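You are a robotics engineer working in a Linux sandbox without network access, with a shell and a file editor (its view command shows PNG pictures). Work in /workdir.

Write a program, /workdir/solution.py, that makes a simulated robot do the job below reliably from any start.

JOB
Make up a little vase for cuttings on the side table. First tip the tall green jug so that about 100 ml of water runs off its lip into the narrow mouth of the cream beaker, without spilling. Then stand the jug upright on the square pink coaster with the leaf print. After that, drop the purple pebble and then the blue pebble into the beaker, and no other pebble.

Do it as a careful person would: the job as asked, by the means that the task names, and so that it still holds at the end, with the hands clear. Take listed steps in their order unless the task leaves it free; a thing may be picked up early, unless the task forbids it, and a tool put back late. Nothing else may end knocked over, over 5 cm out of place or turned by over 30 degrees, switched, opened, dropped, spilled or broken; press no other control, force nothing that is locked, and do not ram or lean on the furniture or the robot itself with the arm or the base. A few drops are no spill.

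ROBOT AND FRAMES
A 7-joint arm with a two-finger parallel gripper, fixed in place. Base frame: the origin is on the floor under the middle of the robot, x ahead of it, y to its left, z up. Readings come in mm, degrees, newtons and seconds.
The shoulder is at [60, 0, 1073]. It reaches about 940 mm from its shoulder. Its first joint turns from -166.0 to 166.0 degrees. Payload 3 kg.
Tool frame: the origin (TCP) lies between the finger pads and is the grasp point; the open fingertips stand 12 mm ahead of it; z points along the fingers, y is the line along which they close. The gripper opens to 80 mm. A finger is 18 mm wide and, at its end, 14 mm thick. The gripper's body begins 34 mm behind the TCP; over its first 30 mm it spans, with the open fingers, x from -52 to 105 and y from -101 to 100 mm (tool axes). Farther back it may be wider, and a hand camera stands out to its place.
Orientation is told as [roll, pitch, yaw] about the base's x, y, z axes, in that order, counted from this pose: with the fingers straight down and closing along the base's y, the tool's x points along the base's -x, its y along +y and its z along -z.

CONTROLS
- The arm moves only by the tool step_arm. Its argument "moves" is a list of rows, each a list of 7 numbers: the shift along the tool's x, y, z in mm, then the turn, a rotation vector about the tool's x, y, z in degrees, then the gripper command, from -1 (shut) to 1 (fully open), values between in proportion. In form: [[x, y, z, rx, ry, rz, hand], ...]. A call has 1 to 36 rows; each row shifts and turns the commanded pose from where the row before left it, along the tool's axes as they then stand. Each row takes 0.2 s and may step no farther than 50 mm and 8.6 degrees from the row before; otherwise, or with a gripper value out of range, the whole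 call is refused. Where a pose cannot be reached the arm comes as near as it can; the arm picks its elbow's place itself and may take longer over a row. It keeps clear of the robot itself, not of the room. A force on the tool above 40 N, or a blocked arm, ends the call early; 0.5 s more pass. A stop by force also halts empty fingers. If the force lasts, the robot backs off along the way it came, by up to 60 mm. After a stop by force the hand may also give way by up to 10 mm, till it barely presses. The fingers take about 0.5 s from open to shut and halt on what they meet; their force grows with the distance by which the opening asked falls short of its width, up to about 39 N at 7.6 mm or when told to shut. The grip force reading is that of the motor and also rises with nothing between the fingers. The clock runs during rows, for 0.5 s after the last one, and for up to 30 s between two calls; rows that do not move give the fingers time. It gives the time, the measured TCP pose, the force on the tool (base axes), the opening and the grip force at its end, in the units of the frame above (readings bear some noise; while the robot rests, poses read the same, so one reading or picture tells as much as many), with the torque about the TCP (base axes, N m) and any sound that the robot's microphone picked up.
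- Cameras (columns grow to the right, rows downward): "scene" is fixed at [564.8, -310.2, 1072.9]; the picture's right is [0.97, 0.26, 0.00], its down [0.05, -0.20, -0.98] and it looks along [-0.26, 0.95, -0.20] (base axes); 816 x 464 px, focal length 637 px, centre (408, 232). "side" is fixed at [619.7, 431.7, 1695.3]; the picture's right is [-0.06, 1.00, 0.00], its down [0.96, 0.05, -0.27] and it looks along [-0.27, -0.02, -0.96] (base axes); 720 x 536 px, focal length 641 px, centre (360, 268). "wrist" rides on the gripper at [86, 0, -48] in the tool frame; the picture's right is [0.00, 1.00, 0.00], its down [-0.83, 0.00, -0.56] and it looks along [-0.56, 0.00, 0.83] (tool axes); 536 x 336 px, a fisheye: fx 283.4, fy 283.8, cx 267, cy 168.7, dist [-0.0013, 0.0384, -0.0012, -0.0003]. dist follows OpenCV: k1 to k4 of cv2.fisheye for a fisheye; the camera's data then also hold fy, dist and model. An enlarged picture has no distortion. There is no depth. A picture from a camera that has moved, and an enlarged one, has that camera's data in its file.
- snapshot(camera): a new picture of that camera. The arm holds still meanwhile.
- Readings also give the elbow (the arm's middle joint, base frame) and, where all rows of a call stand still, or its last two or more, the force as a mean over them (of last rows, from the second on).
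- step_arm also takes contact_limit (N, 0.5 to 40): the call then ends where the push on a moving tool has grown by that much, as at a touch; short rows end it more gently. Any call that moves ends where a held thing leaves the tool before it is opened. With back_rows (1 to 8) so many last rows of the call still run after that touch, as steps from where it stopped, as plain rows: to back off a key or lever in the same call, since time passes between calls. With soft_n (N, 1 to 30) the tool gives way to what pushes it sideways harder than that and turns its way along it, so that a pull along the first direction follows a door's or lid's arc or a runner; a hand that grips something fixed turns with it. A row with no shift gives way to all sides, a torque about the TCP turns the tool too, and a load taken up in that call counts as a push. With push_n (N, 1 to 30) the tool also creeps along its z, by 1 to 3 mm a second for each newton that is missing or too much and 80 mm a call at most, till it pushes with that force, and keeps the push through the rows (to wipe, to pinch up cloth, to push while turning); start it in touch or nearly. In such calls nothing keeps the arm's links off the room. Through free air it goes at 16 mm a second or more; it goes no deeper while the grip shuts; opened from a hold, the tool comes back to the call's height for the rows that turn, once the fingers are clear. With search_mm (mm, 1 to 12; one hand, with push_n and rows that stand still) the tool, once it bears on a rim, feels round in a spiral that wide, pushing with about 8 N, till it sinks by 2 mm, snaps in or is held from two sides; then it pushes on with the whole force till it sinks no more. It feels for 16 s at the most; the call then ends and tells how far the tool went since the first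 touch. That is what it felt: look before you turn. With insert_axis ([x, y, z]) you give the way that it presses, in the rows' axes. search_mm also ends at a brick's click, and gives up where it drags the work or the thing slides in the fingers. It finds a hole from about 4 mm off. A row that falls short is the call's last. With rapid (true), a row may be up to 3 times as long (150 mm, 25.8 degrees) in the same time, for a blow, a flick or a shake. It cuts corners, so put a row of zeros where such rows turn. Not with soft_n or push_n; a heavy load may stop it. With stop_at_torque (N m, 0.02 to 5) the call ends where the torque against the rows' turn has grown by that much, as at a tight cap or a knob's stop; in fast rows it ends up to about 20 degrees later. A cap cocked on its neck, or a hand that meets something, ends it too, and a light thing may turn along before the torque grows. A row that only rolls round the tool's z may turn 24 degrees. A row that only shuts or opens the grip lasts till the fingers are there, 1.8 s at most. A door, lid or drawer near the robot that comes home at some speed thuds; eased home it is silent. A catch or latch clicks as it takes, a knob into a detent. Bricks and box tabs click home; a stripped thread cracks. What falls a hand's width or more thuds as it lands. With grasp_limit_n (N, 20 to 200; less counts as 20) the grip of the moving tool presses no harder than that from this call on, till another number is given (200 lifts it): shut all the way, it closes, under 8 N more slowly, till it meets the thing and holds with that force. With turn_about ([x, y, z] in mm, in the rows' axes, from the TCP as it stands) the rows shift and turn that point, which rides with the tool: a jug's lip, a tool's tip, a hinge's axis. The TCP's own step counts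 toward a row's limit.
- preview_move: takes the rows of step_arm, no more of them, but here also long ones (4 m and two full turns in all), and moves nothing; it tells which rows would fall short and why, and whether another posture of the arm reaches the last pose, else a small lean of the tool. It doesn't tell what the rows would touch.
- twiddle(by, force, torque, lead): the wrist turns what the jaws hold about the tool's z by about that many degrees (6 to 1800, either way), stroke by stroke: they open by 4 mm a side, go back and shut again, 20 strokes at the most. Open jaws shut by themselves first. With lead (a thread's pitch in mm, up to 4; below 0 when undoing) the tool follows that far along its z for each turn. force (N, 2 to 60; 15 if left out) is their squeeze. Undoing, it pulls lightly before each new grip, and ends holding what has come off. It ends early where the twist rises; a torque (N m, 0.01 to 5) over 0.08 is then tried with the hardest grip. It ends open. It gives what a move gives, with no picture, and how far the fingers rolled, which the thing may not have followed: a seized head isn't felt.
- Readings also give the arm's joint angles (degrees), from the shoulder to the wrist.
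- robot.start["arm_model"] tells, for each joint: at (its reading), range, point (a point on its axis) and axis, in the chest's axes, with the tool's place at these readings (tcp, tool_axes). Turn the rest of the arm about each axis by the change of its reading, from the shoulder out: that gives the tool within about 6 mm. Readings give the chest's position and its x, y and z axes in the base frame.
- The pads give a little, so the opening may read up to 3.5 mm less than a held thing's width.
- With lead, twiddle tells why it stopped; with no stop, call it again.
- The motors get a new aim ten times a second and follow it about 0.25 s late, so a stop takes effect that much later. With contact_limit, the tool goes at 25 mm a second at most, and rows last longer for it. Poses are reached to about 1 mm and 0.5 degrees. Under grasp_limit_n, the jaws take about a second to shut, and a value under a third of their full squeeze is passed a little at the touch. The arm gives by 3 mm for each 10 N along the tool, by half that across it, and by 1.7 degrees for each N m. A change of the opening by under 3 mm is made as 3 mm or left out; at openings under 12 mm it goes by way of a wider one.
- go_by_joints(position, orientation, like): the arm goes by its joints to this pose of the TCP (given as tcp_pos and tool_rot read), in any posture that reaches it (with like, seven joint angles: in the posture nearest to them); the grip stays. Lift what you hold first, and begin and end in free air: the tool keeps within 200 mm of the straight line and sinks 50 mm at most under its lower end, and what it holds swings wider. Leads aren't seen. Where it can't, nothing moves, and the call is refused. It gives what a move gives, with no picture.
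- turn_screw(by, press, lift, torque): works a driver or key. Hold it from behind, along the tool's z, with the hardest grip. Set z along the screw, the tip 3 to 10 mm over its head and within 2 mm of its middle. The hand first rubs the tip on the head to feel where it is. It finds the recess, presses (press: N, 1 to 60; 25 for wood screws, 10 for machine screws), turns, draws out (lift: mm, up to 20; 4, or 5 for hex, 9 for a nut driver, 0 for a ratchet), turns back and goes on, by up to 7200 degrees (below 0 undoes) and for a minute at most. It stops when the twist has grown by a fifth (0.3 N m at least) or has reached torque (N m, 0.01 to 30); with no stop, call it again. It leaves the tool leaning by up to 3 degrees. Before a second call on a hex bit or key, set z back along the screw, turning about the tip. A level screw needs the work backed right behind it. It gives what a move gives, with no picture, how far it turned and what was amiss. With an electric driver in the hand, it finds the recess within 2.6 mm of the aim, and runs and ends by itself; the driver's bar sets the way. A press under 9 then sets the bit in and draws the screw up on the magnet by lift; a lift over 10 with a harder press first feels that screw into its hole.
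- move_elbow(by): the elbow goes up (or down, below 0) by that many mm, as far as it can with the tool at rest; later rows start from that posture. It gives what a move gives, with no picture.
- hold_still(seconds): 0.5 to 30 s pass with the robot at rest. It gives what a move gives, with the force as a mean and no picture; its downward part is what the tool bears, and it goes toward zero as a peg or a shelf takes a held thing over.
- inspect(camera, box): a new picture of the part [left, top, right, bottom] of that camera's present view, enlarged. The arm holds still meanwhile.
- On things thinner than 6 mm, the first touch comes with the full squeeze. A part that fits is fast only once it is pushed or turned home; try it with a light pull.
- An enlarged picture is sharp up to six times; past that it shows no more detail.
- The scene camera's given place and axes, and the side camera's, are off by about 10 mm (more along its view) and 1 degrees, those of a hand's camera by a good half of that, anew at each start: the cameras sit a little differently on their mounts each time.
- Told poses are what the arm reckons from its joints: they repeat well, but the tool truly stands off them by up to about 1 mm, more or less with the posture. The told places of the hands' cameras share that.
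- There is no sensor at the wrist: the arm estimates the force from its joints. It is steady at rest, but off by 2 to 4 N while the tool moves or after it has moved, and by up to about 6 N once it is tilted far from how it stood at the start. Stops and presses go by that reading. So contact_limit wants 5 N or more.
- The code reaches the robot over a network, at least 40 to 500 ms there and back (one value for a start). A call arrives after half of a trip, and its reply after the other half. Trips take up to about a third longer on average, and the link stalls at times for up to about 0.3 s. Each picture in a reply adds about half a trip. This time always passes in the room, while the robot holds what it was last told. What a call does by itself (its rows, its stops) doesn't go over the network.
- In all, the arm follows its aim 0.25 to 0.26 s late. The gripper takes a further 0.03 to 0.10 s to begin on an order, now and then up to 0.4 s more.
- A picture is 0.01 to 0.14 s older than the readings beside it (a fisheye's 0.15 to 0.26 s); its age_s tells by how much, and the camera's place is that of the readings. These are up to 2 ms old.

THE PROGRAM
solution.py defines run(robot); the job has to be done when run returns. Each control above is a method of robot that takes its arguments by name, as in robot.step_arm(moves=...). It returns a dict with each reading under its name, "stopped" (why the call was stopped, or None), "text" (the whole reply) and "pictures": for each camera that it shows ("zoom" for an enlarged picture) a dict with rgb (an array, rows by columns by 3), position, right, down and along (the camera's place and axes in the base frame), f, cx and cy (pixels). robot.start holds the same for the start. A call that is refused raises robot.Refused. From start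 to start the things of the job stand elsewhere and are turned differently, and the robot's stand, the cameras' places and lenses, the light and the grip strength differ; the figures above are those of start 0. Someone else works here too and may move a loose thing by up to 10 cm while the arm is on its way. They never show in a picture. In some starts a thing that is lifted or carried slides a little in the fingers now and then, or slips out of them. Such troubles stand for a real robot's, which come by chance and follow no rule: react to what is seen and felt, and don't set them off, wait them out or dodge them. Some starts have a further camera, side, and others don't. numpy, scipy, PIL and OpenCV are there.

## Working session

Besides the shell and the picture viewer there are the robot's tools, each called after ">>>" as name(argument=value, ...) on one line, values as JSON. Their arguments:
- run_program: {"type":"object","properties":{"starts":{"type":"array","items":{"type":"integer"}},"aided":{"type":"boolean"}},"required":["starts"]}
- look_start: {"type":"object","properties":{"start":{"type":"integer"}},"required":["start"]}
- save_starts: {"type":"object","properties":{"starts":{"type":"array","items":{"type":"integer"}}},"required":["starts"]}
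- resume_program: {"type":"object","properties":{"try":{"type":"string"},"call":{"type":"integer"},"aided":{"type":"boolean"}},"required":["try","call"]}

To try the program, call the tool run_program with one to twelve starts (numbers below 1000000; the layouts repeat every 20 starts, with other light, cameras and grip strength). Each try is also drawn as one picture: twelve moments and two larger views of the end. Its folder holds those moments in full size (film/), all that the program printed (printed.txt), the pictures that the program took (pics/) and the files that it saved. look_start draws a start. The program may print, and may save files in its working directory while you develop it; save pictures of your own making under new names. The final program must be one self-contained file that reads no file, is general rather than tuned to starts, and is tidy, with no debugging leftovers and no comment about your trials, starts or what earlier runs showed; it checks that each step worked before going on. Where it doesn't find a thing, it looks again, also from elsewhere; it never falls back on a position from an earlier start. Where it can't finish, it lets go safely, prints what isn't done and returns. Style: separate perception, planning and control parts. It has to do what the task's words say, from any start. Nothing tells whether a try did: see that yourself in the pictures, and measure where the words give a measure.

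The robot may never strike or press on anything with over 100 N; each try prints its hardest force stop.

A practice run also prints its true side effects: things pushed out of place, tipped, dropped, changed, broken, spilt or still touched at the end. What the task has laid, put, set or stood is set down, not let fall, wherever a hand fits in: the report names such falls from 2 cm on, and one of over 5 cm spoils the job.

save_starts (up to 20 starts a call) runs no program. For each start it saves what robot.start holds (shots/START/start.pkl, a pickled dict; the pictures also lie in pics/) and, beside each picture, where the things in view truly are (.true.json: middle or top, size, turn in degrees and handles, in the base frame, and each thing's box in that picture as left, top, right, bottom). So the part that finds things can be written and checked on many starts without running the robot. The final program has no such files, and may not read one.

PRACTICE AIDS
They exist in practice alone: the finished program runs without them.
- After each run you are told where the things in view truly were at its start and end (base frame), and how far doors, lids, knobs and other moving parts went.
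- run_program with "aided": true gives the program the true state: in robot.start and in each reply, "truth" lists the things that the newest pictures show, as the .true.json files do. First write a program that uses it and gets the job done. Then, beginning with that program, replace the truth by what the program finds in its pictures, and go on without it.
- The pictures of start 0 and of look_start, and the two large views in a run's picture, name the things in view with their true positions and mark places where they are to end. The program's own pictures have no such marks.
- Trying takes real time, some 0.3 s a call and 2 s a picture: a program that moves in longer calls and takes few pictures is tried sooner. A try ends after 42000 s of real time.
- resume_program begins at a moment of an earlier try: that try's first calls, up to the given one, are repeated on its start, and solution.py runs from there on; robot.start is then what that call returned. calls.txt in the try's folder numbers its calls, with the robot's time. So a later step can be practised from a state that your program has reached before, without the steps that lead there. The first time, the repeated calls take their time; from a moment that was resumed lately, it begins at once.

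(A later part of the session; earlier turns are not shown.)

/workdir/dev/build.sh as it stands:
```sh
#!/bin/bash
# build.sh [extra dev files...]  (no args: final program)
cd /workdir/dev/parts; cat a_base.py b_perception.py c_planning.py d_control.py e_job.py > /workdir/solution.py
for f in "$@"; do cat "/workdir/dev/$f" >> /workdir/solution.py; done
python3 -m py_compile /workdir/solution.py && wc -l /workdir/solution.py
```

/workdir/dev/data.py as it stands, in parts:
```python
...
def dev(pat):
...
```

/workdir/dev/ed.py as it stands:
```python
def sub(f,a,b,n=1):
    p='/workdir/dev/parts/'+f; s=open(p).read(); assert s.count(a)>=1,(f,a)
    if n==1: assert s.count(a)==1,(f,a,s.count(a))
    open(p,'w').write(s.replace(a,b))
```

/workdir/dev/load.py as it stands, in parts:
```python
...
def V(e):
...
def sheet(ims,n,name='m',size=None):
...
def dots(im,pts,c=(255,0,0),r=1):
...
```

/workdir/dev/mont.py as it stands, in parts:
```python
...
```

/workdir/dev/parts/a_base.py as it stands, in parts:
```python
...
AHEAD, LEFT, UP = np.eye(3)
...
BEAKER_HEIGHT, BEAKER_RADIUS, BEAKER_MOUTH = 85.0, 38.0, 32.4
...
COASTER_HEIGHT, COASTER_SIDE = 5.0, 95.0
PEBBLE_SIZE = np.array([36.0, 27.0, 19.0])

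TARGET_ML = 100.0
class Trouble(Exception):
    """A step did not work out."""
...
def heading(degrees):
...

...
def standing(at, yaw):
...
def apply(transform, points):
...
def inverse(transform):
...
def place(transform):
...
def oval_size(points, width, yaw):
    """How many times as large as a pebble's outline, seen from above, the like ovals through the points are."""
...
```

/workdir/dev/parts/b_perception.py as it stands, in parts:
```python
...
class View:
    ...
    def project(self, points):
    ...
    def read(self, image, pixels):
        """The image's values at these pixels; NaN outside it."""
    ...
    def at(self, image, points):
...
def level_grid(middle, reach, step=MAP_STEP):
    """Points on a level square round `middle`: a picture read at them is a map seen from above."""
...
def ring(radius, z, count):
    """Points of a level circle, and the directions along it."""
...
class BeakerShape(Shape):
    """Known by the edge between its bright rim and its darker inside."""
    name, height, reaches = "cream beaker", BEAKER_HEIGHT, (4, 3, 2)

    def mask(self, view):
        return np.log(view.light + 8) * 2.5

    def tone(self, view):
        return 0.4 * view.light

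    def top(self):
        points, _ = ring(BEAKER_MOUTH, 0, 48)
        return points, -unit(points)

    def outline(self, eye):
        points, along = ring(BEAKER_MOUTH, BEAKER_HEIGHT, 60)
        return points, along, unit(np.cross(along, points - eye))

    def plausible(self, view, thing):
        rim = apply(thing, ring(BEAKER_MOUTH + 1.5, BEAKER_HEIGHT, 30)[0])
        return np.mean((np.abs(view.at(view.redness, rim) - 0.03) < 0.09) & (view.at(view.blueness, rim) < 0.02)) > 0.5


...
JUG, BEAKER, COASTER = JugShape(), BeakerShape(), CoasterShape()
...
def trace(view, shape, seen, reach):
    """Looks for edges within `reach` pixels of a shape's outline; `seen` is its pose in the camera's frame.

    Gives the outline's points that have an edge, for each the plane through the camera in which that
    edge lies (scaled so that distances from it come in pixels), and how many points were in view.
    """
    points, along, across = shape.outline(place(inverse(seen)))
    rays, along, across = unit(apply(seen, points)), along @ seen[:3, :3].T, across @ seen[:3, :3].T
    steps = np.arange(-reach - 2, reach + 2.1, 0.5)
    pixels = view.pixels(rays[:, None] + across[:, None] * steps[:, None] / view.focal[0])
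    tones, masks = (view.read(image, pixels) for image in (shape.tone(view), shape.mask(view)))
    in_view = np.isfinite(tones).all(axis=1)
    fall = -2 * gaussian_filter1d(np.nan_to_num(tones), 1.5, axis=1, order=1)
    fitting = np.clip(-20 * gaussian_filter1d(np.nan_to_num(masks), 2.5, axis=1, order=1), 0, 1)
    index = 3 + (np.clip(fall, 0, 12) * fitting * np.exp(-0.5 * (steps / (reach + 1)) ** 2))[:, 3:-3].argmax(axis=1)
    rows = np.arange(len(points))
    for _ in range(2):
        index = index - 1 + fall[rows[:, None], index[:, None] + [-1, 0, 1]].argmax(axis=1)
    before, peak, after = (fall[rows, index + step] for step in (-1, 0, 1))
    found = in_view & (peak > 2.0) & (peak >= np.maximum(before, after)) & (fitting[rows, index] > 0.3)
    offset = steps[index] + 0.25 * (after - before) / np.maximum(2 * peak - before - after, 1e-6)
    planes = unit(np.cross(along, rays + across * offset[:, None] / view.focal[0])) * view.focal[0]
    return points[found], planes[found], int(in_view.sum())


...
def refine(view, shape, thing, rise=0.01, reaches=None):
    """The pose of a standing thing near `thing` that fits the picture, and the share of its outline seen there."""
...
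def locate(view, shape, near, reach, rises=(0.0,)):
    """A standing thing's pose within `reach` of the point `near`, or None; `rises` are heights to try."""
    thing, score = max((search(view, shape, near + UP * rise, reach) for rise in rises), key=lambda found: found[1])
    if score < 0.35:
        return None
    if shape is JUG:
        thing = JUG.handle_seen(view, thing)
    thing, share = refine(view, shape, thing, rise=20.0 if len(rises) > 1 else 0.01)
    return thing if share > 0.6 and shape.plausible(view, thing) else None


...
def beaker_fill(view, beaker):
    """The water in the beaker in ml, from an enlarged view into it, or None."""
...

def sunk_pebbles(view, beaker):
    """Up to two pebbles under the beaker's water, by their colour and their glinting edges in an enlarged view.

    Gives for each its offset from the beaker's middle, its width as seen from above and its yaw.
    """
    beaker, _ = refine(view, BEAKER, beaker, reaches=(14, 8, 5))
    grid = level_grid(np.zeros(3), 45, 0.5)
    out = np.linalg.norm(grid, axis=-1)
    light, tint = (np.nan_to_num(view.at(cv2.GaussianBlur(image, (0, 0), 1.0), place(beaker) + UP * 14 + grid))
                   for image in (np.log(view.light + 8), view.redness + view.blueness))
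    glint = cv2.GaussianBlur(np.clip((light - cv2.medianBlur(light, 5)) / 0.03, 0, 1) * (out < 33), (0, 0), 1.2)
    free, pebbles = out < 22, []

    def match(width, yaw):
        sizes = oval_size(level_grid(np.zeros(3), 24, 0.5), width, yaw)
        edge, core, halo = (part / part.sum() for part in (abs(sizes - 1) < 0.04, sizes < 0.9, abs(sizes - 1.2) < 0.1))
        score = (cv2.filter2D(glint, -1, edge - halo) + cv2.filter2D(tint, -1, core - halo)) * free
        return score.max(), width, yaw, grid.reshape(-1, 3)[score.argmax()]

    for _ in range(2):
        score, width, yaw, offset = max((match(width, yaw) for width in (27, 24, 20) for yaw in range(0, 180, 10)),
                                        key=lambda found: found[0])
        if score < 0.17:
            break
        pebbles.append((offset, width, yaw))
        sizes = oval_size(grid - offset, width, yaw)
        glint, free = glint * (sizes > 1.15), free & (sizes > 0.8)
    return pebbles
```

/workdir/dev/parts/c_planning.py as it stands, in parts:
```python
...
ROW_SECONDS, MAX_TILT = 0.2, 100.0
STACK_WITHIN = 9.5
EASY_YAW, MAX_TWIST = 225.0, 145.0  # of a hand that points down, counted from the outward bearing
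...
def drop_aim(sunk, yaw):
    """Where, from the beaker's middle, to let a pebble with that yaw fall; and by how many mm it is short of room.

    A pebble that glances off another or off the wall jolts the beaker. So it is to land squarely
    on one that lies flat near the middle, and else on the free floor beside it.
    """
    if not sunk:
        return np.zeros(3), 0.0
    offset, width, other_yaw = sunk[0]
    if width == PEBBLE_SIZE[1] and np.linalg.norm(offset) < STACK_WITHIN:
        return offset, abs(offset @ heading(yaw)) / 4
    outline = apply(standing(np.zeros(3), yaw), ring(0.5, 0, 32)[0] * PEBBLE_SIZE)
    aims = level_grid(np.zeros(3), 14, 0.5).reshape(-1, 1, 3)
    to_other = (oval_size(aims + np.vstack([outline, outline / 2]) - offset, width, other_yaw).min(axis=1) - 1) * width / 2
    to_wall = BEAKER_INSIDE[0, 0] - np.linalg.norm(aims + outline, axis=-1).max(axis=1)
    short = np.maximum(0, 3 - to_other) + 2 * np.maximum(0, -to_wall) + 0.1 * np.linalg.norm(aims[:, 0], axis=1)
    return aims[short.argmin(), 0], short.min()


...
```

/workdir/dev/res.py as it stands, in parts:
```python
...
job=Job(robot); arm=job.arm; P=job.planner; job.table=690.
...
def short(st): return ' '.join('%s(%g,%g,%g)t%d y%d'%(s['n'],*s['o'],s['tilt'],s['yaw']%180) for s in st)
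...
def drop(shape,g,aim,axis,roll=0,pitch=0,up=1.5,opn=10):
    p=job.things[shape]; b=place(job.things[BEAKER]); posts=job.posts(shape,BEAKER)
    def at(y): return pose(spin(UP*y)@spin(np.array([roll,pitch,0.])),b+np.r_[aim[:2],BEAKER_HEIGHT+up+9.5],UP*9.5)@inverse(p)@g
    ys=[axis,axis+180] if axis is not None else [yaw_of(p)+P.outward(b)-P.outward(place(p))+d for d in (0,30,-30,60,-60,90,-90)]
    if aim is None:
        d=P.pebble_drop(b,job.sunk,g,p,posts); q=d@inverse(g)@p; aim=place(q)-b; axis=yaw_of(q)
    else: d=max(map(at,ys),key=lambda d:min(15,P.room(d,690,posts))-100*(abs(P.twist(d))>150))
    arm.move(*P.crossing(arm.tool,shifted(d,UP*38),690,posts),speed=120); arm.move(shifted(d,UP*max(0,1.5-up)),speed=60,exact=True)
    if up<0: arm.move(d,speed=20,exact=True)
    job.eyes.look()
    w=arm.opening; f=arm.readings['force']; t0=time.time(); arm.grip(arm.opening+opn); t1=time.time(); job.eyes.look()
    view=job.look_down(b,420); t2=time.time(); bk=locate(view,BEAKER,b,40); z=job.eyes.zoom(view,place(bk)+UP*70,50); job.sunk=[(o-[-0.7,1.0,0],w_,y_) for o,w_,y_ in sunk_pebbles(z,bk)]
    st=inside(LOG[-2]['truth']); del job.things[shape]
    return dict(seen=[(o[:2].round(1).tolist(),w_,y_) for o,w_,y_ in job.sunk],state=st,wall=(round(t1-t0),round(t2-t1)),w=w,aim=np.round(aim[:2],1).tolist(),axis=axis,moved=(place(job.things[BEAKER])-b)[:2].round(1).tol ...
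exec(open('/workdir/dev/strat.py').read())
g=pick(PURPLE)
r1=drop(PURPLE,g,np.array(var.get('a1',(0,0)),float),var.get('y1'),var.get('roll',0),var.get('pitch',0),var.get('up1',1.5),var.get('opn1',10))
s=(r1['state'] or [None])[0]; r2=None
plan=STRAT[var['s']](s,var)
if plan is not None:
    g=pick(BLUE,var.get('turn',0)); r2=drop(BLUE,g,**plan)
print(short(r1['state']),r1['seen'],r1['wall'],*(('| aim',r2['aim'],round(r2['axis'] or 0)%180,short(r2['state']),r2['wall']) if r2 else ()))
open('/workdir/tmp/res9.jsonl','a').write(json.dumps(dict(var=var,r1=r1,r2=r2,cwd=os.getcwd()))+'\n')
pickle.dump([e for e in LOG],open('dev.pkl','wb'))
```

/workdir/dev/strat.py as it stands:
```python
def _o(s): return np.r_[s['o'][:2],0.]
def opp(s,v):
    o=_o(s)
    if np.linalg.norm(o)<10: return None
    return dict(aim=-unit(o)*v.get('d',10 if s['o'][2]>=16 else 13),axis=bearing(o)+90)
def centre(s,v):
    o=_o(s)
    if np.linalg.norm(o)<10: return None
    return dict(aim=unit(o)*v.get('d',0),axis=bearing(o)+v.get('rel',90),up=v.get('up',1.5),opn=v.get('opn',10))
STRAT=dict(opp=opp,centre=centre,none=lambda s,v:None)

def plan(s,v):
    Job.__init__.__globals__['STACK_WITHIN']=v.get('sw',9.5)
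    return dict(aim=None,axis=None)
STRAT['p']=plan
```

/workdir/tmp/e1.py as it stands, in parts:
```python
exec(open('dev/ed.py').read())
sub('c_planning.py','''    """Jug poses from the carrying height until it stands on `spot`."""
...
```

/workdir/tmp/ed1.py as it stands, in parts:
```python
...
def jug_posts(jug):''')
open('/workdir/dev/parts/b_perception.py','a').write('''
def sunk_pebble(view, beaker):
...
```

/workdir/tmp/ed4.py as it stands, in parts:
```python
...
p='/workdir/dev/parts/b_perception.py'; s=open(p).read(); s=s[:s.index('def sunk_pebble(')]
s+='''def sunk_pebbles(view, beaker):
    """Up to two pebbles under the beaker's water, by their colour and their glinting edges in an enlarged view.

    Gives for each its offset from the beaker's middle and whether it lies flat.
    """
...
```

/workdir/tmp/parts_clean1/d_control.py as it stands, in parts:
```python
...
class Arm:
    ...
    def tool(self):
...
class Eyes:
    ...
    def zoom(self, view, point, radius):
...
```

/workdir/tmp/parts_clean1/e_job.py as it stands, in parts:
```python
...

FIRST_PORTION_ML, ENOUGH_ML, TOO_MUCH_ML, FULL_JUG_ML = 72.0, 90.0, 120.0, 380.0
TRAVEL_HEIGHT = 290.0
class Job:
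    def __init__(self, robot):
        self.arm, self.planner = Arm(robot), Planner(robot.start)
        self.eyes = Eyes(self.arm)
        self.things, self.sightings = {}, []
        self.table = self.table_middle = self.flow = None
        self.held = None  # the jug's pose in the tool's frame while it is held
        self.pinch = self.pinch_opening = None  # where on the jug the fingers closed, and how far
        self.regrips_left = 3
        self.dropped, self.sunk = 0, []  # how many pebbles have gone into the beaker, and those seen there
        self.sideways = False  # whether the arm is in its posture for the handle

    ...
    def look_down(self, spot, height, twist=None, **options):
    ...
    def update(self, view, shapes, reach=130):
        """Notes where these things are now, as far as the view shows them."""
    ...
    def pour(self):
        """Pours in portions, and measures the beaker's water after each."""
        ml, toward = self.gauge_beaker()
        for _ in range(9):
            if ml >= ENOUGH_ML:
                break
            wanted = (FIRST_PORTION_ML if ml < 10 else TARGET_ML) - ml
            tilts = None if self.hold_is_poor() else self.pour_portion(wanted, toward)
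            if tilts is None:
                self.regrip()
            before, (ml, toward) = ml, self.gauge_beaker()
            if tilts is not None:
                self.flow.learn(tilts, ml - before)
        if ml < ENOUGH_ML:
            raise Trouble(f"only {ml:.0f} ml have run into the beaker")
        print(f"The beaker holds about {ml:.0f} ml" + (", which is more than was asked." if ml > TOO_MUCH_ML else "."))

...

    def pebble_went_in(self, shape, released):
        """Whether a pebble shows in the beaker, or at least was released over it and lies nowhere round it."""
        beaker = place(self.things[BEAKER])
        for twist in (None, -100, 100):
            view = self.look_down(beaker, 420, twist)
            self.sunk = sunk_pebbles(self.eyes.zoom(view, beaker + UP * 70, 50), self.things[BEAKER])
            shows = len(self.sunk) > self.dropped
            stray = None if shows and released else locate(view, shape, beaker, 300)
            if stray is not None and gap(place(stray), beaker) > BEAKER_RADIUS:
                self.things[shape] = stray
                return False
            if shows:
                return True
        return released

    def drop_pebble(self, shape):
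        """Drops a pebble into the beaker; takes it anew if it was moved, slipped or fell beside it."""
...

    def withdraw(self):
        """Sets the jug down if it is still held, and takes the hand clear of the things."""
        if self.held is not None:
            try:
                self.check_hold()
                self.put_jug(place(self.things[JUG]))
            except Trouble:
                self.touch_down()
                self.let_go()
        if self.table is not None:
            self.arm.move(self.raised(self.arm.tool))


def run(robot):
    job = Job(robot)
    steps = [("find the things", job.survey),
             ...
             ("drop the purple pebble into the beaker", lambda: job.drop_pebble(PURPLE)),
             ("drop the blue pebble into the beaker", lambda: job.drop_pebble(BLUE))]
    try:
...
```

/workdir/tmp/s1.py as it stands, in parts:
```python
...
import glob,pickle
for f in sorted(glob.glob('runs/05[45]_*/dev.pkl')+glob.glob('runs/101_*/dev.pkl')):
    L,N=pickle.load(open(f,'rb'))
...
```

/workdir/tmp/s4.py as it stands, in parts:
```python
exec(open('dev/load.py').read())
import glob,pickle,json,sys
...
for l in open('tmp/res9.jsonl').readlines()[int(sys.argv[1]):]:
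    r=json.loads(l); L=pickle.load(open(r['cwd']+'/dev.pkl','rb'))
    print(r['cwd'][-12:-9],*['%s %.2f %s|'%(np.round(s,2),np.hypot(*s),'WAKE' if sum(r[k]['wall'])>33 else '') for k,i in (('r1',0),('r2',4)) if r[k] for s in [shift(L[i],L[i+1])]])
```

```bash
cd /workdir; cat > tmp/s5.py <<'E'
exec(open('dev/load.py').read())
import glob,pickle,json,sys,inspect
src=open('dev/parts/b_perception.py').read(); src=src[src.index('def sunk_pebbles'):].replace('score < 0.17','score < 0').replace('(offset, width, yaw))','(offset, width, yaw, score))'); exec(src)
ims=[]; one=[];two=[]
for l in open('tmp/res9.jsonl').readlines()[7:]:
    r=json.loads(l); L=pickle.load(open(r['cwd']+'/dev.pkl','rb'))
    for n,i in enumerate([i for i,e in enumerate(L) if 'zoom' in e['tag']]):
        e=L[i]; v=V(e); b=locate(V(L[i-1]),BEAKER,place(e['things']['cream beaker']),40); s=sunk_pebbles(v,b)
        (two if n else one).append([round(float(x[3]),2) for x in s])
        if n==0 and s[1][3]>0.15 or n==1 and s[1][3]<0.24: ims.append(e['pic']['rgb']); print(r['cwd'][-12:-9],n,s[1])
print(one);print(two)
o=[]
for f in sorted(glob.glob('runs/055_*/dev.pkl')+glob.glob('runs/101_*/dev.pkl')):
    L,N=pickle.load(open(f,'rb'))
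    o.append((f[14:17],[[round(float(x[3]),2) for x in sunk_pebbles(V(e),e['things']['cream beaker'])] for e in L if 'pebble_went_in' in e['tag'] and 'zoom' in e['tag']]))
print(o)
sheet(ims,4,size=(300,300))
E
python3 tmp/s5.py | tr -d ' '
```

```text
1160(array([9.5,19.,0.]),20,150,np.float32(0.15453106))
1180(array([-10.5,8.,0.]),20,50,np.float32(0.16681051))
1200(array([-10.5,8.,0.]),20,60,np.float32(0.15760465))
1210(array([10.,19.,0.]),20,150,np.float32(0.18460275))
1241(array([-19.,0.5,0.]),27,90,np.float32(0.23256218))
1280(array([-9.5,9.5,0.]),20,50,np.float32(0.1685571))
1360(array([10.,19.,0.]),20,150,np.float32(0.201795))
1361(array([-15.5,15.,0.]),27,40,np.float32(0.11458865))
[[0.35,0.09],[0.36,0.15],[0.42,0.15],[0.39,0.17],[0.34,0.13],[0.4,0.16],[0.37,0.18],[0.35,0.14],[0.38,0.11],[0.39,0.12],[0.35,0.14],[0.37,0.12],[0.38,0.12],[0.38,0.17],[0.38,0.12],[0.32,0.14],[0.36,0.11],[0.28,0.08],[0.38,0.11],[0.37,0.13],[0.41,0.15],[0.42,0.2],[0.32,0.14],[0.4,0.13]]
[[0.33,0.35],[0.33,0.31],[0.38,0.26],[0.37,0.28],[0.36,0.32],[0.34,0.28],[0.36,0.32],[0.33,0.25],[0.34,0.28],[0.35,0.23],[0.39,0.35],[0.32,0.28],[0.32,0.27],[0.34,0.27],[0.38,0.27],[0.36,0.3],[0.38,0.34],[0.36,0.32],[0.36,0.35],[0.35,0.3],[0.44,0.3],[0.31,0.11],[0.37,0.32],[0.36,0.32]]
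[('301',[[0.39,0.08],[0.27,0.13],[0.26,0.13],[0.25,0.16]]),('302',[[0.4,0.14],[0.31,0.33]]),('306',[[0.4,0.12],[0.32,0.24]]),('312',[[0.43,0.11],[0.34,0.24]]),('313',[[0.27,0.16],[0.31,0.24]]),('314',[[0.47,0.09],[0.34,0.33]]),('315',[[0.34,0.11],[0.25,0.21]]),('316',[[0.35,0.11],[0.31,0.22]]),('319',[]),('323',[[0.32,0.1],[0.42,0.2]]),('331',[[0.32,0.1],[0.28,0.21]]),('400',[[0.37,0.15],[0.37,0.15],[0.27,0.15],[0.3,0.15],[0.27,0.15]]),('402',[[0.39,0.14],[0.38,0.2]]),('404',[[0.44,0.1],[0.32,0.15],[0.33,0.15],[0.33,0.18]]),('405',[[0.13,0.1],[0.19,0.12],[0.28,0.18]]),('406',[[0.38,0.1],[0.34,0.3]]),('407',[[0.32,0.16],[0.36,0.31]]),('408',[[0.39,0.12]]),('409',[[0.41,0.08],[0.28,0.19]]),('410',[[0.33,0.14],[0.26,0.18]]),('417',[[0.38,0.1],[0.31,0.28]]),('418',[[0.06,0.05],[0.43,0.11],[0.32,0.16],[0.31,0.17],[0.3,0.24]]),('419',[[0.35,0.13],[0.21,0.13],[0.22,0.14],[0.21,0.18]])]
```

View /workdir/tmp/m.png

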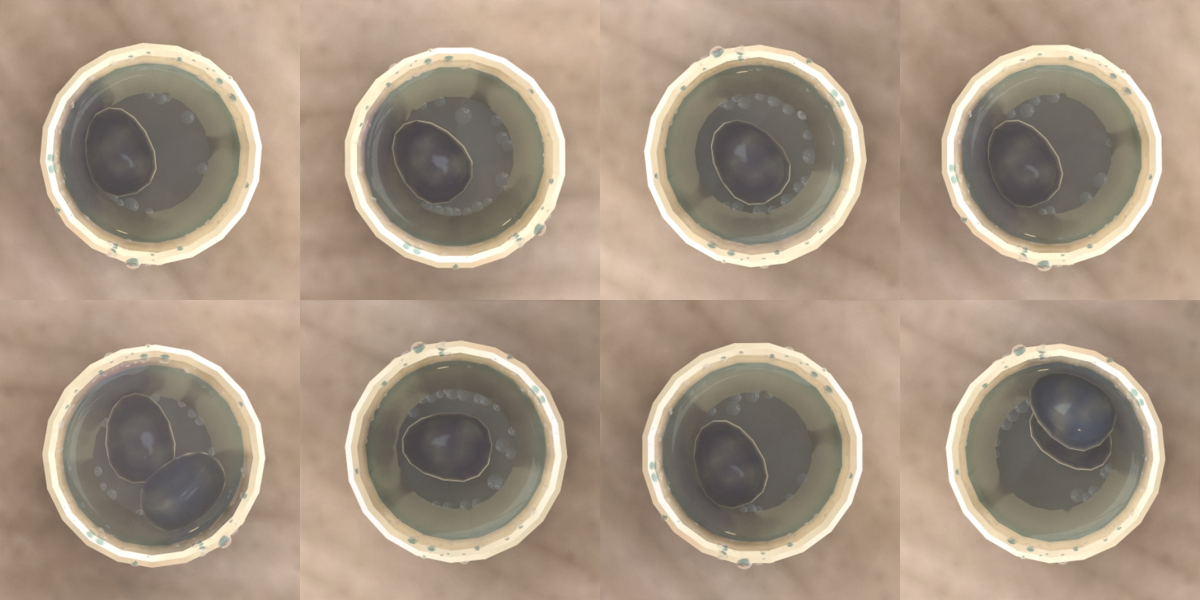

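```bash
cd /workdir && cat > tmp/s6.py <<'E'
exec(open('dev/load.py').read())
import glob,pickle
src=open('dev/parts/b_perception.py').read(); src=src[src.index('def sunk_pebbles'):].replace('score < 0.17','score < 0'); exec(src)
ims=[]
for f in sorted(glob.glob('runs/055_*/dev.pkl')+glob.glob('runs/101_*/dev.pkl')):
    L,N=pickle.load(open(f,'rb'))
    zs=[e for e in L if 'pebble_went_in' in e['tag'] and 'zoom' in e['tag']]
    for e in {'405':zs[:2],'418':zs[1:2]}.get(f[14:17],zs[:1]):
        v=V(e); b,_=refine(v,BEAKER,e['things']['cream beaker'],reaches=(14,8,5)); o,w,y=sunk_pebbles(v,b)[0]
        im=e['pic']['rgb'].copy(); k=im.shape[0]/200
        dots(im,v.project(apply(standing(place(b)+o+UP*14,y),ring(.5,0,16)[0]*[36,w,1])),(255,0,0),int(k))
        r=min(((drop_aim([(o,w,y)],a)[1],a) for a in range(0,180,15))); aim=drop_aim([(o,w,y)],r[1])[0]
        dots(im,v.project(apply(standing(place(b)+aim+UP*14,r[1]),ring(.5,0,24)[0]*[36,27,1])),(0,255,255),int(k))
        cv2.putText(im,'%s %.0f w%d s%.1f'%(f[14:17],np.linalg.norm(o),w,r[0]),(5,int(14*k)),0,0.45*k,(0,0,0),int(k))
        ims.append(im)
sheet(ims,6,size=(200,200))
E
sed -i 's/^STACK_WITHIN = 9.5/STACK_WITHIN = 10.5/' dev/parts/c_planning.py; python3 tmp/s6.py
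```

```text
(no output)
```

View /workdir/tmp/m.png

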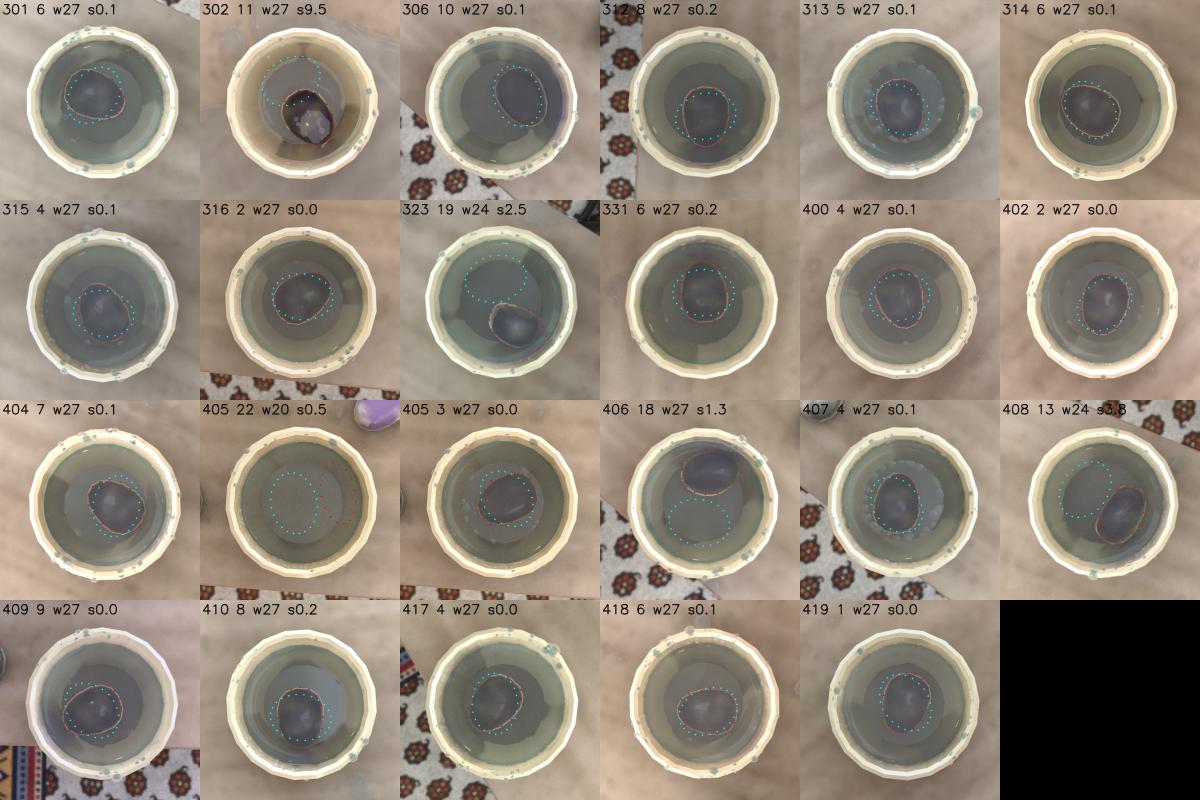

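```bash
cd /workdir; sed -i 's/^STACK_WITHIN = 10.5/STACK_WITHIN = 9.5/' dev/parts/c_planning.py; grep -n "class BeakerShape" -A36 dev/parts/b_perception.py; grep -n "^def refine" -A12 dev/parts/b_perception.py; cat > tmp/s7.py <<'E'
exec(open('dev/load.py').read())
import glob,pickle
for f in sorted(glob.glob('runs/055_*/dev.pkl')+glob.glob('runs/101_*/dev.pkl')):
    L,N=pickle.load(open(f,'rb'))
    zs=[e for e in L if 'pebble_went_in' in e['tag'] and 'zoom' in e['tag']]
    for e in {'405':zs[1:2],'418':zs[1:2]}.get(f[14:17],zs[:1]):
        v=V(e); b0=e['things']['cream beaker']
        b1,s1=refine(v,BEAKER,b0,reaches=(14,8,5)); b2,s2=refine(v,BEAKER,b1,reaches=(14,8,5)); b3,s3=refine(v,BEAKER,b0,reaches=(30,20,14,14))
        print(f[14:17],e['pic']['rgb'].shape[0],*[('%.1f,%.1f'%tuple(place(b)[:2]-place(b0)[:2]))+' %.2f |'%s for b,s in ((b1,s1),(b2,s2),(b3,s3))],sunk_pebbles(v,b0)[0][0][:2])
E
python3 tmp/s7.py
```

```text
145:class BeakerShape(Shape):
146-    """Known by the edge between its bright rim and its darker inside."""
147-    name, height, reaches = "cream beaker", BEAKER_HEIGHT, (4, 3, 2)
148-
149-    def mask(self, view):
150-        return np.log(view.light + 8) * 2.5
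151-
152-    def tone(self, view):
153-        return 0.4 * view.light
154-
155-    def top(self):
156-        points, _ = ring(BEAKER_MOUTH, 0, 48)
157-        return points, -unit(points)
158-
159-    def outline(self, eye):
160-        points, along = ring(BEAKER_MOUTH, BEAKER_HEIGHT, 60)
161-        return points, along, unit(np.cross(along, points - eye))
162-
163-    def plausible(self, view, thing):
164-        rim = apply(thing, ring(BEAKER_MOUTH + 1.5, BEAKER_HEIGHT, 30)[0])
165-        return np.mean((np.abs(view.at(view.redness, rim) - 0.03) < 0.09) & (view.at(view.blueness, rim) < 0.02)) > 0.5
166-
167-
168-class CoasterShape(Shape):
169-    name, height, yaws = "pink coaster", COASTER_HEIGHT, np.arange(0.0, 90.0, 5.0)
170-    border = along_path(heading(np.arange(45.0, 406.0, 90.0)) * COASTER_SIDE / np.sqrt(2), 7)
171-
172-    def mask(self, view):
173-        return np.clip(np.minimum(view.redness - 0.12, view.blueness - 0.02) / 0.06, 0, 1)
174-
175-    def tone(self, view):
176-        return (view.rgb[..., 0] + view.rgb[..., 2]) / 2 - view.rgb[..., 1]
177-
178-    def top(self):
179-        points, along = self.border
180-        return points, np.cross(along, UP)
181-
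307:def refine(view, shape, thing, rise=0.01, reaches=None):
308-    """The pose of a standing thing near `thing` that fits the picture, and the share of its outline seen there."""
309-    x, (share,) = fit([(view, shape)], lambda x: [inverse(view.camera) @ moved(thing, *x)], [10, 10, rise, 5],
310-                      reaches or shape.reaches)
311-    return moved(thing, *x), share
312-
313-
314-def locate(view, shape, near, reach, rises=(0.0,)):
315-    """A standing thing's pose within `reach` of the point `near`, or None; `rises` are heights to try."""
316-    thing, score = max((search(view, shape, near + UP * rise, reach) for rise in rises), key=lambda found: found[1])
317-    if score < 0.35:
318-        return None
319-    if shape is JUG:
301 536 0.6,0.4 0.95 | 0.6,0.4 0.97 | -0.3,-0.1 0.97 | [-5.  -2.5]
302 536 -0.6,1.2 0.98 | -0.7,1.2 1.00 | -0.6,1.3 0.87 | [-5. 10.]
306 536 -0.8,0.1 0.95 | -1.4,-2.6 0.72 | -1.2,-2.6 0.97 | [  2.5 -12.5]
312 536 0.6,-1.2 0.92 | 0.5,-1.2 0.92 | 0.6,-1.1 0.95 | [-4.5 -6.5]
313 536 -0.7,0.6 1.00 | -0.7,0.6 1.00 | -0.8,0.8 0.92 | [1. 5.]
314 536 1.5,-0.1 0.93 | 1.5,-0.1 0.93 | 1.4,0.2 0.77 | [ 1. -6.]
315 536 2.0,0.1 1.00 | 2.0,0.1 0.98 | 2.0,0.2 0.97 | [ 4. -2.]
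316 536 -0.8,0.3 0.95 | -0.8,0.3 0.93 | -0.8,0.3 0.93 | [ 1.5 -1.5]
323 536 0.6,-0.1 0.92 | 0.6,-0.1 0.93 | 0.6,-0.0 0.78 | [17.  -8.5]
331 536 -0.0,-0.3 0.92 | -0.0,-0.3 0.92 | -0.0,-0.5 0.72 | [5. 4.]
400 536 -0.2,0.8 0.93 | -0.2,0.8 0.92 | -0.3,0.8 0.97 | [ 0.5 -3.5]
402 536 -0.6,0.5 0.98 | -0.6,0.5 0.98 | -0.5,0.2 0.82 | [-1.5  1.5]
404 536 1.7,0.6 0.93 | 1.7,0.7 0.93 | 2.0,0.5 0.77 | [3. 6.]
405 536 -0.6,0.3 1.00 | -0.6,0.3 1.00 | -0.6,0.3 0.98 | [ 0. -3.]
406 536 -0.7,-0.7 0.92 | -0.7,-0.7 0.90 | -0.8,-0.7 0.83 | [17.  -6.5]
407 536 -0.4,-0.5 0.85 | -0.4,-0.6 0.85 | -0.5,-0.7 0.90 | [-2.  4.]
408 536 0.8,0.7 0.95 | 0.8,0.8 0.95 | 0.8,0.9 0.77 | [10.5  7.5]
409 536 0.8,-1.8 0.62 | -0.1,-2.2 0.63 | -0.7,-2.5 0.90 | [-0.5  9. ]
410 536 -1.1,1.0 0.97 | -1.1,1.0 0.98 | -0.9,1.6 0.93 | [-3.  7.]
417 536 -0.7,0.8 0.47 | -0.7,0.8 0.47 | -0.9,0.7 0.88 | [-1.  4.]
418 536 1.7,1.0 0.98 | 1.7,0.9 0.98 | 1.7,1.0 0.93 | [6.  0.5]
419 536 -1.0,1.3 0.97 | -1.1,1.3 0.93 | -1.0,1.3 0.92 | [-1. -1.]
```

```bash
cd /workdir && cat > tmp/s8.py <<'E'
exec(open('dev/load.py').read())
import glob,pickle
ims=[]
def rim(v,b):
    grid=level_grid(place(b)+UP*85,48,0.25); m=np.nan_to_num(v.at(np.log(v.light+8),grid),nan=4.8).astype(np.float32)
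    out=np.linalg.norm(level_grid(np.zeros(3),41,0.25),axis=-1)
    i,o=(p/p.sum() for p in (abs(out-35)<1,abs(out-37.5)<1.5))
    s=cv2.filter2D(m,-1,i-o)*(np.linalg.norm(grid-place(b)-UP*85,axis=-1)<6)
    return grid.reshape(-1,3)[s.argmax()]-UP*85,s.max()
for f in sorted(glob.glob('runs/055_*/dev.pkl')+glob.glob('runs/101_*/dev.pkl')):
    L,N=pickle.load(open(f,'rb'))
    zs=[e for e in L if 'pebble_went_in' in e['tag'] and 'zoom' in e['tag']]
    for e in {'405':zs[1:2],'418':zs[1:2]}.get(f[14:17],zs[:1]):
        v=V(e); b0=e['things']['cream beaker']
        b1,s1=refine(v,BEAKER,b0,reaches=(14,8,5)); c,s=rim(v,b0)
        print(f[14:17],'%.1f,%.1f'%tuple(c[:2]-place(b1)[:2]),'%.2f'%s,end='; ')
        if f[14:17] in ('306','409','417','313'):
            im=e['pic']['rgb'].copy(); dots(im,v.project(c+ring(36,85,48)[0]),(255,0,0),2); dots(im,v.project(place(b1)+ring(32.4,85,48)[0]),(0,0,255),2); ims.append(im[40:-40,40:-40])
sheet(ims,4,size=(380,380))
E
python3 tmp/s8.py
```

```text
301 0.4,-0.7 0.35; 302 0.1,-0.7 0.39; 306 0.3,-1.1 0.37; 312 0.2,-0.8 0.40; 313 0.2,-0.9 0.39; 314 0.2,-0.9 0.42; 315 0.3,-0.6 0.38; 316 0.0,-0.8 0.38; 323 -0.6,-0.6 0.40; 331 0.0,-1.2 0.43; 400 -0.0,-0.8 0.43; 402 0.1,-0.8 0.35; 404 0.3,-0.6 0.36; 405 0.1,-0.8 0.39; 406 0.2,-0.8 0.38; 407 0.2,-1.0 0.37; 408 0.4,-0.7 0.37; 409 -2.0,1.5 0.41; 410 0.3,-0.8 0.39; 417 -0.0,-2.3 0.36; 418 0.3,-0.7 0.39; 419 -0.0,-0.8 0.42; 
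```

View /workdir/tmp/m.png

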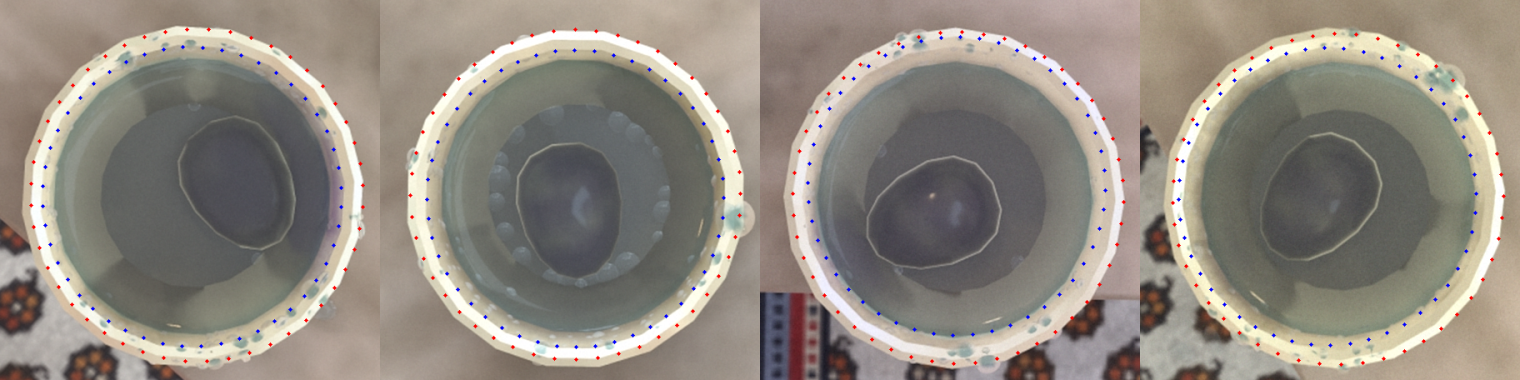

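```bash
cd /workdir && sed -i 's/abs(out-35)<1,abs(out-37.5)<1.5/abs(out-35.5)<1.5,abs(out-38.5)<1.5/' tmp/s8.py && python3 tmp/s8.py; echo; cat > tmp/s9.py <<'E'
exec(open('dev/load.py').read())
import glob,pickle
for f in sorted(glob.glob('runs/054_*/dev.pkl')):
    L,N=pickle.load(open(f,'rb'))
    es=[e for e in L if 'release' in e['tag'] and place(e['tool'])[2]<800]
    print(f[14:16],end=' ')
    for e in es:
        t=[t for t in e['truth'] if 'beaker' in t['name']][0]; b=e['things']['cream beaker']; d=place(b)-t['centre']; d[2]=0
        p=min([t for t in e['truth'] if 'pebble' in t['name']],key=lambda t:np.linalg.norm(t['centre']-place(e['tool'])))
        q=apply(inverse(e['tool']),np.array(p['centre']))
        print('bk %.1f,%.1f tool(%.1f,%.1f) peb in tool %.1f,%.1f t%d |'%(*d[:2],*(d@e['tool'][:3,:2]),*q[:2],p['tilt']),end=' ')
    print()
E
python3 tmp/s9.py
```

```text
301 0.1,-0.2 0.39; 302 -0.2,-0.2 0.44; 306 0.0,-0.3 0.41; 312 -0.1,-0.1 0.45; 313 -0.1,-0.4 0.43; 314 -0.0,-0.2 0.43; 315 0.0,-0.1 0.44; 316 -0.2,-0.3 0.40; 323 -0.3,-0.1 0.44; 331 0.0,-0.5 0.46; 400 -0.0,-0.1 0.47; 402 -0.2,-0.0 0.42; 404 0.0,-0.1 0.41; 405 0.1,-0.3 0.43; 406 -0.1,-0.3 0.42; 407 -0.1,-0.2 0.41; 408 0.2,-0.2 0.40; 409 -1.5,2.0 0.47; 410 0.1,-0.0 0.46; 417 -0.0,-1.6 0.40; 418 0.0,-0.2 0.45; 419 -0.0,-0.3 0.46; 
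40 bk -1.0,-0.3 tool(0.4,1.0) peb in tool -0.4,-0.8 t0 | bk -0.4,-0.4 tool(-0.1,0.5) peb in tool -0.0,0.8 t0 | 
43 bk -0.3,-0.2 tool(0.2,-0.3) peb in tool 2.4,0.5 t169 | bk -0.4,-0.4 tool(0.4,-0.4) peb in tool 1.9,0.6 t0 | 
44 bk -0.3,0.3 tool(-0.1,-0.4) peb in tool -0.7,1.6 t1 | bk -0.6,0.3 tool(0.2,0.6) peb in tool 0.9,-0.6 t0 | 
45 bk -0.2,-0.5 tool(0.4,0.2) peb in tool -1.6,1.0 t1 | bk -0.5,0.1 tool(0.2,0.5) peb in tool 0.2,0.4 t1 | 
47 bk 0.5,-0.3 tool(0.5,0.2) peb in tool 0.1,0.3 t0 | bk 0.3,-0.6 tool(0.5,0.3) peb in tool -1.4,1.8 t1 | 
48 bk -0.7,0.2 tool(-0.6,0.4) peb in tool 0.9,-1.1 t0 | bk -0.9,-0.6 tool(-0.6,0.9) peb in tool 0.0,1.3 t2 | 
49 bk -0.0,0.2 tool(-0.1,0.1) peb in tool -0.7,0.3 t0 | bk 0.1,-0.1 tool(-0.1,-0.1) peb in tool 0.8,0.1 t0 | 
51 bk -0.4,-0.2 tool(-0.4,-0.2) peb in tool 0.3,-0.1 t0 | bk -0.7,-0.1 tool(0.2,0.7) peb in tool 0.2,-0.3 t0 | 
53 
57 bk -1.2,0.8 tool(-0.1,1.5) peb in tool 0.8,-0.2 t0 | bk -0.6,0.1 tool(-0.5,0.3) peb in tool -2.4,-0.3 t1 | 
58 bk -0.2,0.4 tool(-0.0,0.4) peb in tool 1.1,-0.1 t0 | bk -0.5,0.5 tool(0.0,0.7) peb in tool -0.9,-0.0 t0 | 
```

```bash
cd /workdir && python3 - <<'E'
exec(open('dev/ed.py').read())
sub('b_perception.py','''def sunk_pebbles(view, beaker):''','''def beaker_from_above(view, near):
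    """The beaker's place, close to `near`, by the outer edge of its bright rim in a view straight down into it."""
    grid, out = level_grid(np.zeros(3), 48, 0.25), np.linalg.norm(level_grid(np.zeros(3), 41, 0.25), axis=-1)
    light = view.at(view.light, near + UP * BEAKER_HEIGHT + grid)
    rim, table = (band / band.sum() for band in (abs(out - 35.5) < 1.5, abs(out - 38.5) < 1.5))
    score = cv2.filter2D(np.log(np.nan_to_num(light, nan=np.nanmedian(light)) + 8), -1, rim - table)
    return near + grid.reshape(-1, 3)[(score * (np.linalg.norm(grid, axis=-1) < 7)).argmax()]


def sunk_pebbles(view, near):''')
sub('b_perception.py','''    beaker, _ = refine(view, BEAKER, beaker, reaches=(14, 8, 5))
    grid = level_grid(np.zeros(3), 45, 0.5)
''','''    beaker, grid = beaker_from_above(view, near), level_grid(np.zeros(3), 45, 0.5)
''')
sub('b_perception.py','place(beaker) + UP * 14 + grid','beaker + UP * 14 + grid')
sub('b_perception.py','''    for _ in range(2):
        score, width''','''    for least in (0.17, 0.21):
        score, width''')
sub('b_perception.py','if score < 0.17:','if score < least:')
sub('e_job.py','''        beaker = place(self.things[BEAKER])
        for twist in (None, -100, 100):
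            view = self.look_down(beaker, 420, twist)
            self.sunk = sunk_pebbles(self.eyes.zoom(view, beaker + UP * 70, 50), self.things[BEAKER])
''','''        for twist in (None, -100, 100):
            view = self.look_down(place(self.things[BEAKER]), 420, twist)
            self.update(view, (BEAKER,))
            beaker = place(self.things[BEAKER])
            self.sunk = sunk_pebbles(self.eyes.zoom(view, beaker + UP * 70, 50), beaker)
''')
sub('e_job.py','''    def withdraw(self):''','''    def check_water(self):
        """Checks that the water is still in the beaker now that the pebbles lie in it."""
        for twist in (None, -100, 100):
            view = self.look_down(place(self.things[BEAKER]), 390, twist, slant=160)
            self.update(view, (BEAKER,))
            beaker = self.things[BEAKER]
            ml = beaker_fill(self.eyes.zoom(view, place(beaker) + UP * 70, 62), beaker)
            if ml is not None and ml - self.dropped * PEBBLE_ML > self.poured - LOST_ML:
                return
        raise Trouble("the beaker shows less water than was poured into it")

    def withdraw(self):''')
sub('e_job.py','''        print(f"The beaker holds about''','''        self.poured = ml
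        print(f"The beaker holds about''')
sub('e_job.py','''        self.regrips_left = 3
''','''        self.regrips_left = 3
        self.poured = 0.0  # the ml that were gauged in the beaker
''')
sub('e_job.py','FIRST_PORTION_ML, ENOUGH_ML, TOO_MUCH_ML, FULL_JUG_ML = 72.0, 90.0, 120.0, 380.0','FIRST_PORTION_ML, ENOUGH_ML, TOO_MUCH_ML, LOST_ML, FULL_JUG_ML = 72.0, 90.0, 120.0, 15.0, 380.0')
sub('e_job.py','''lambda: job.drop_pebble(BLUE))]''','''lambda: job.drop_pebble(BLUE)),
             ("keep the water in the beaker", job.check_water)]''')
sub('a_base.py','''PEBBLE_SIZE = np.array([36.0, 27.0, 19.0])
''','''PEBBLE_SIZE, PEBBLE_ML = np.array([36.0, 27.0, 19.0]), 9.0
''')
sub('c_planning.py','''    to_other = (oval_size(aims + np.vstack([outline, outline / 2]) - offset, width, other_yaw).min(axis=1) - 1) * width / 2
''','''    sizes = oval_size(aims + np.vstack([outline, outline / 2]) - offset, width, other_yaw)
    to_other = (sizes.min(axis=1) - 1) * width / 2
''')
s=open('dev/res9.py').read()
s=s.replace("sunk_pebbles(z,bk)","sunk_pebbles(z,place(bk))")
s=s.replace("exec(open('/workdir/dev/strat.py').read())\n","""exec(open('/workdir/dev/strat.py').read())
def level():
    if not var.get('lv'): return
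    out=[]
    for tw in (None,-100,100):
        view=job.look_down(place(job.things[BEAKER]),390,tw,slant=160); bk=locate(view,BEAKER,place(job.things[BEAKER]),40)
        out.append(beaker_fill(job.eyes.zoom(view,place(bk)+UP*70,62),bk))
    print('ml',[x and round(x) for x in out],end=' ')
level()
""")
s=s.replace("print(short(r1['state'])","level()\nprint(short(r1['state'])")
open('dev/res9.py','w').write(s)
E
cp dev/res9.py dev/res.py; dev/build.sh; python3 tmp/lint.py; dev/build.sh parts/z_dev.py resume.py
cat > dev/resvar.txt <<'E'
[dict(s='p',a1=tuple(r*heading(b)[:2]),y1=b+90+d,lv=1) for r,b,d in [(0,215,-10),(0,170,0),(12,10,10)]]
E
rm -rf tmp/rslot*
```

```text
1686 /workdir/solution.py
undefined set()
once ['GREY']
1741 /workdir/solution.py
```

>>> resume_program(try="104_start614", call=121, aided=true)

```text
start 614: the program ran to its end; ended at 280 s after 59 calls; force stops 0; side effects: none; picture: runs/139_start614/film.png
truly, at the start (base frame, mm): enamel jug middle [532.0, 436.0, 805.0], turned -45.0 degrees; stoneware beaker middle [455.0, 583.0, 732.0], turned -3.0 degrees; printed coaster middle [698.0, 593.0, 692.0], turned -133.0 degrees; polished pebble middle [365.0, 447.0, 699.0], turned 32.0 degrees; polished pebble middle [324.0, 585.0, 699.0], turned 119.0 degrees
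truly, at the end (base frame, mm): enamel jug middle [683.0, 570.0, 810.0], turned 148.0 degrees; stoneware beaker middle [455.0, 583.0, 732.0], turned -3.0 degrees; polished pebble middle [441.0, 591.0, 710.0], turned 61.0 degrees; polished pebble middle [477.0, 711.0, 699.0], turned -135.0 degrees; side table middle [505.0, 556.0, 347.0], turned -135.0 degrees
ml [106, 105, 105] ml [125, 127, 127] (8,1,13)t0 y119 [([8.7, 1.5], 27, 120)] (7, 15) | aim [8.7, 1.5] 101 (10,1,13)t0 y117 (-14,8,20)t60 y61 (5, 14)
```

>>> resume_program(try="104_start614", call=121, aided=true)

```text
start 614: the program ran to its end; ended at 280 s after 60 calls; force stops 0; side effects: none; picture: runs/140_start614/film.png
truly, at the start (base frame, mm): enamel jug middle [532.0, 436.0, 805.0], turned -45.0 degrees; stoneware beaker middle [455.0, 583.0, 732.0], turned -3.0 degrees; printed coaster middle [698.0, 593.0, 692.0], turned -133.0 degrees; polished pebble middle [365.0, 447.0, 699.0], turned 32.0 degrees; polished pebble middle [324.0, 585.0, 699.0], turned 119.0 degrees
truly, at the end (base frame, mm): enamel jug middle [683.0, 570.0, 810.0], turned 148.0 degrees; stoneware beaker middle [455.0, 583.0, 732.0], turned -3.0 degrees; polished pebble middle [450.0, 572.0, 703.0], turned 153.0 degrees; polished pebble middle [477.0, 711.0, 699.0], turned -135.0 degrees; side table middle [505.0, 556.0, 347.0], turned -135.0 degrees
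ml [106, 105, 105] ml [125, 127, 127] (5,17,19)t130 y75 [([2.2, 16.0], 27, 140)] (6, 16) | aim [-4.0, -12.5] 159 (5,16,19)t131 y74 (-5,-11,13)t0 y153 (4, 14)
```

>>> resume_program(try="104_start614", call=121, aided=true)

```text
start 614: the program ran to its end; ended at 279 s after 60 calls; force stops 0; side effects: none; picture: runs/141_start614/film.png
truly, at the start (base frame, mm): enamel jug middle [532.0, 436.0, 805.0], turned -45.0 degrees; stoneware beaker middle [455.0, 583.0, 732.0], turned -3.0 degrees; printed coaster middle [698.0, 593.0, 692.0], turned -133.0 degrees; polished pebble middle [365.0, 447.0, 699.0], turned 32.0 degrees; polished pebble middle [324.0, 585.0, 699.0], turned 119.0 degrees
truly, at the end (base frame, mm): enamel jug middle [683.0, 570.0, 810.0], turned 148.0 degrees; stoneware beaker middle [455.0, 583.0, 732.0], turned -3.0 degrees; polished pebble middle [470.0, 576.0, 706.0], turned 67.0 degrees; polished pebble middle [477.0, 711.0, 699.0], turned -135.0 degrees; side table middle [505.0, 556.0, 347.0], turned -135.0 degrees
ml [105, 105, 105] ml [127, 127, 126] (-3,3,13)t168 y56 [([-2.3, 1.5], 27, 60)] (7, 15) | aim [-2.3, 1.5] 57 (-8,7,13)t168 y48 (15,-7,16)t122 y67 (5, 17)
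```

```bash
cd /workdir && python3 - <<'E'
exec(open('dev/ed.py').read())
sub('a_base.py','19.0]), 9.0','19.0]), 10.0')
sub('e_job.py','120.0, 15.0, 380.0','120.0, 12.0, 380.0')
E
dev/build.sh; python3 tmp/lint.py; awk 'length>120' solution.py; cp solution.py tmp/clean2.py; md5sum solution.py
```

```text
1686 /workdir/solution.py
undefined set()
once ['GREY']
11d3de7bd930ddad381d65205226637a  solution.py
```

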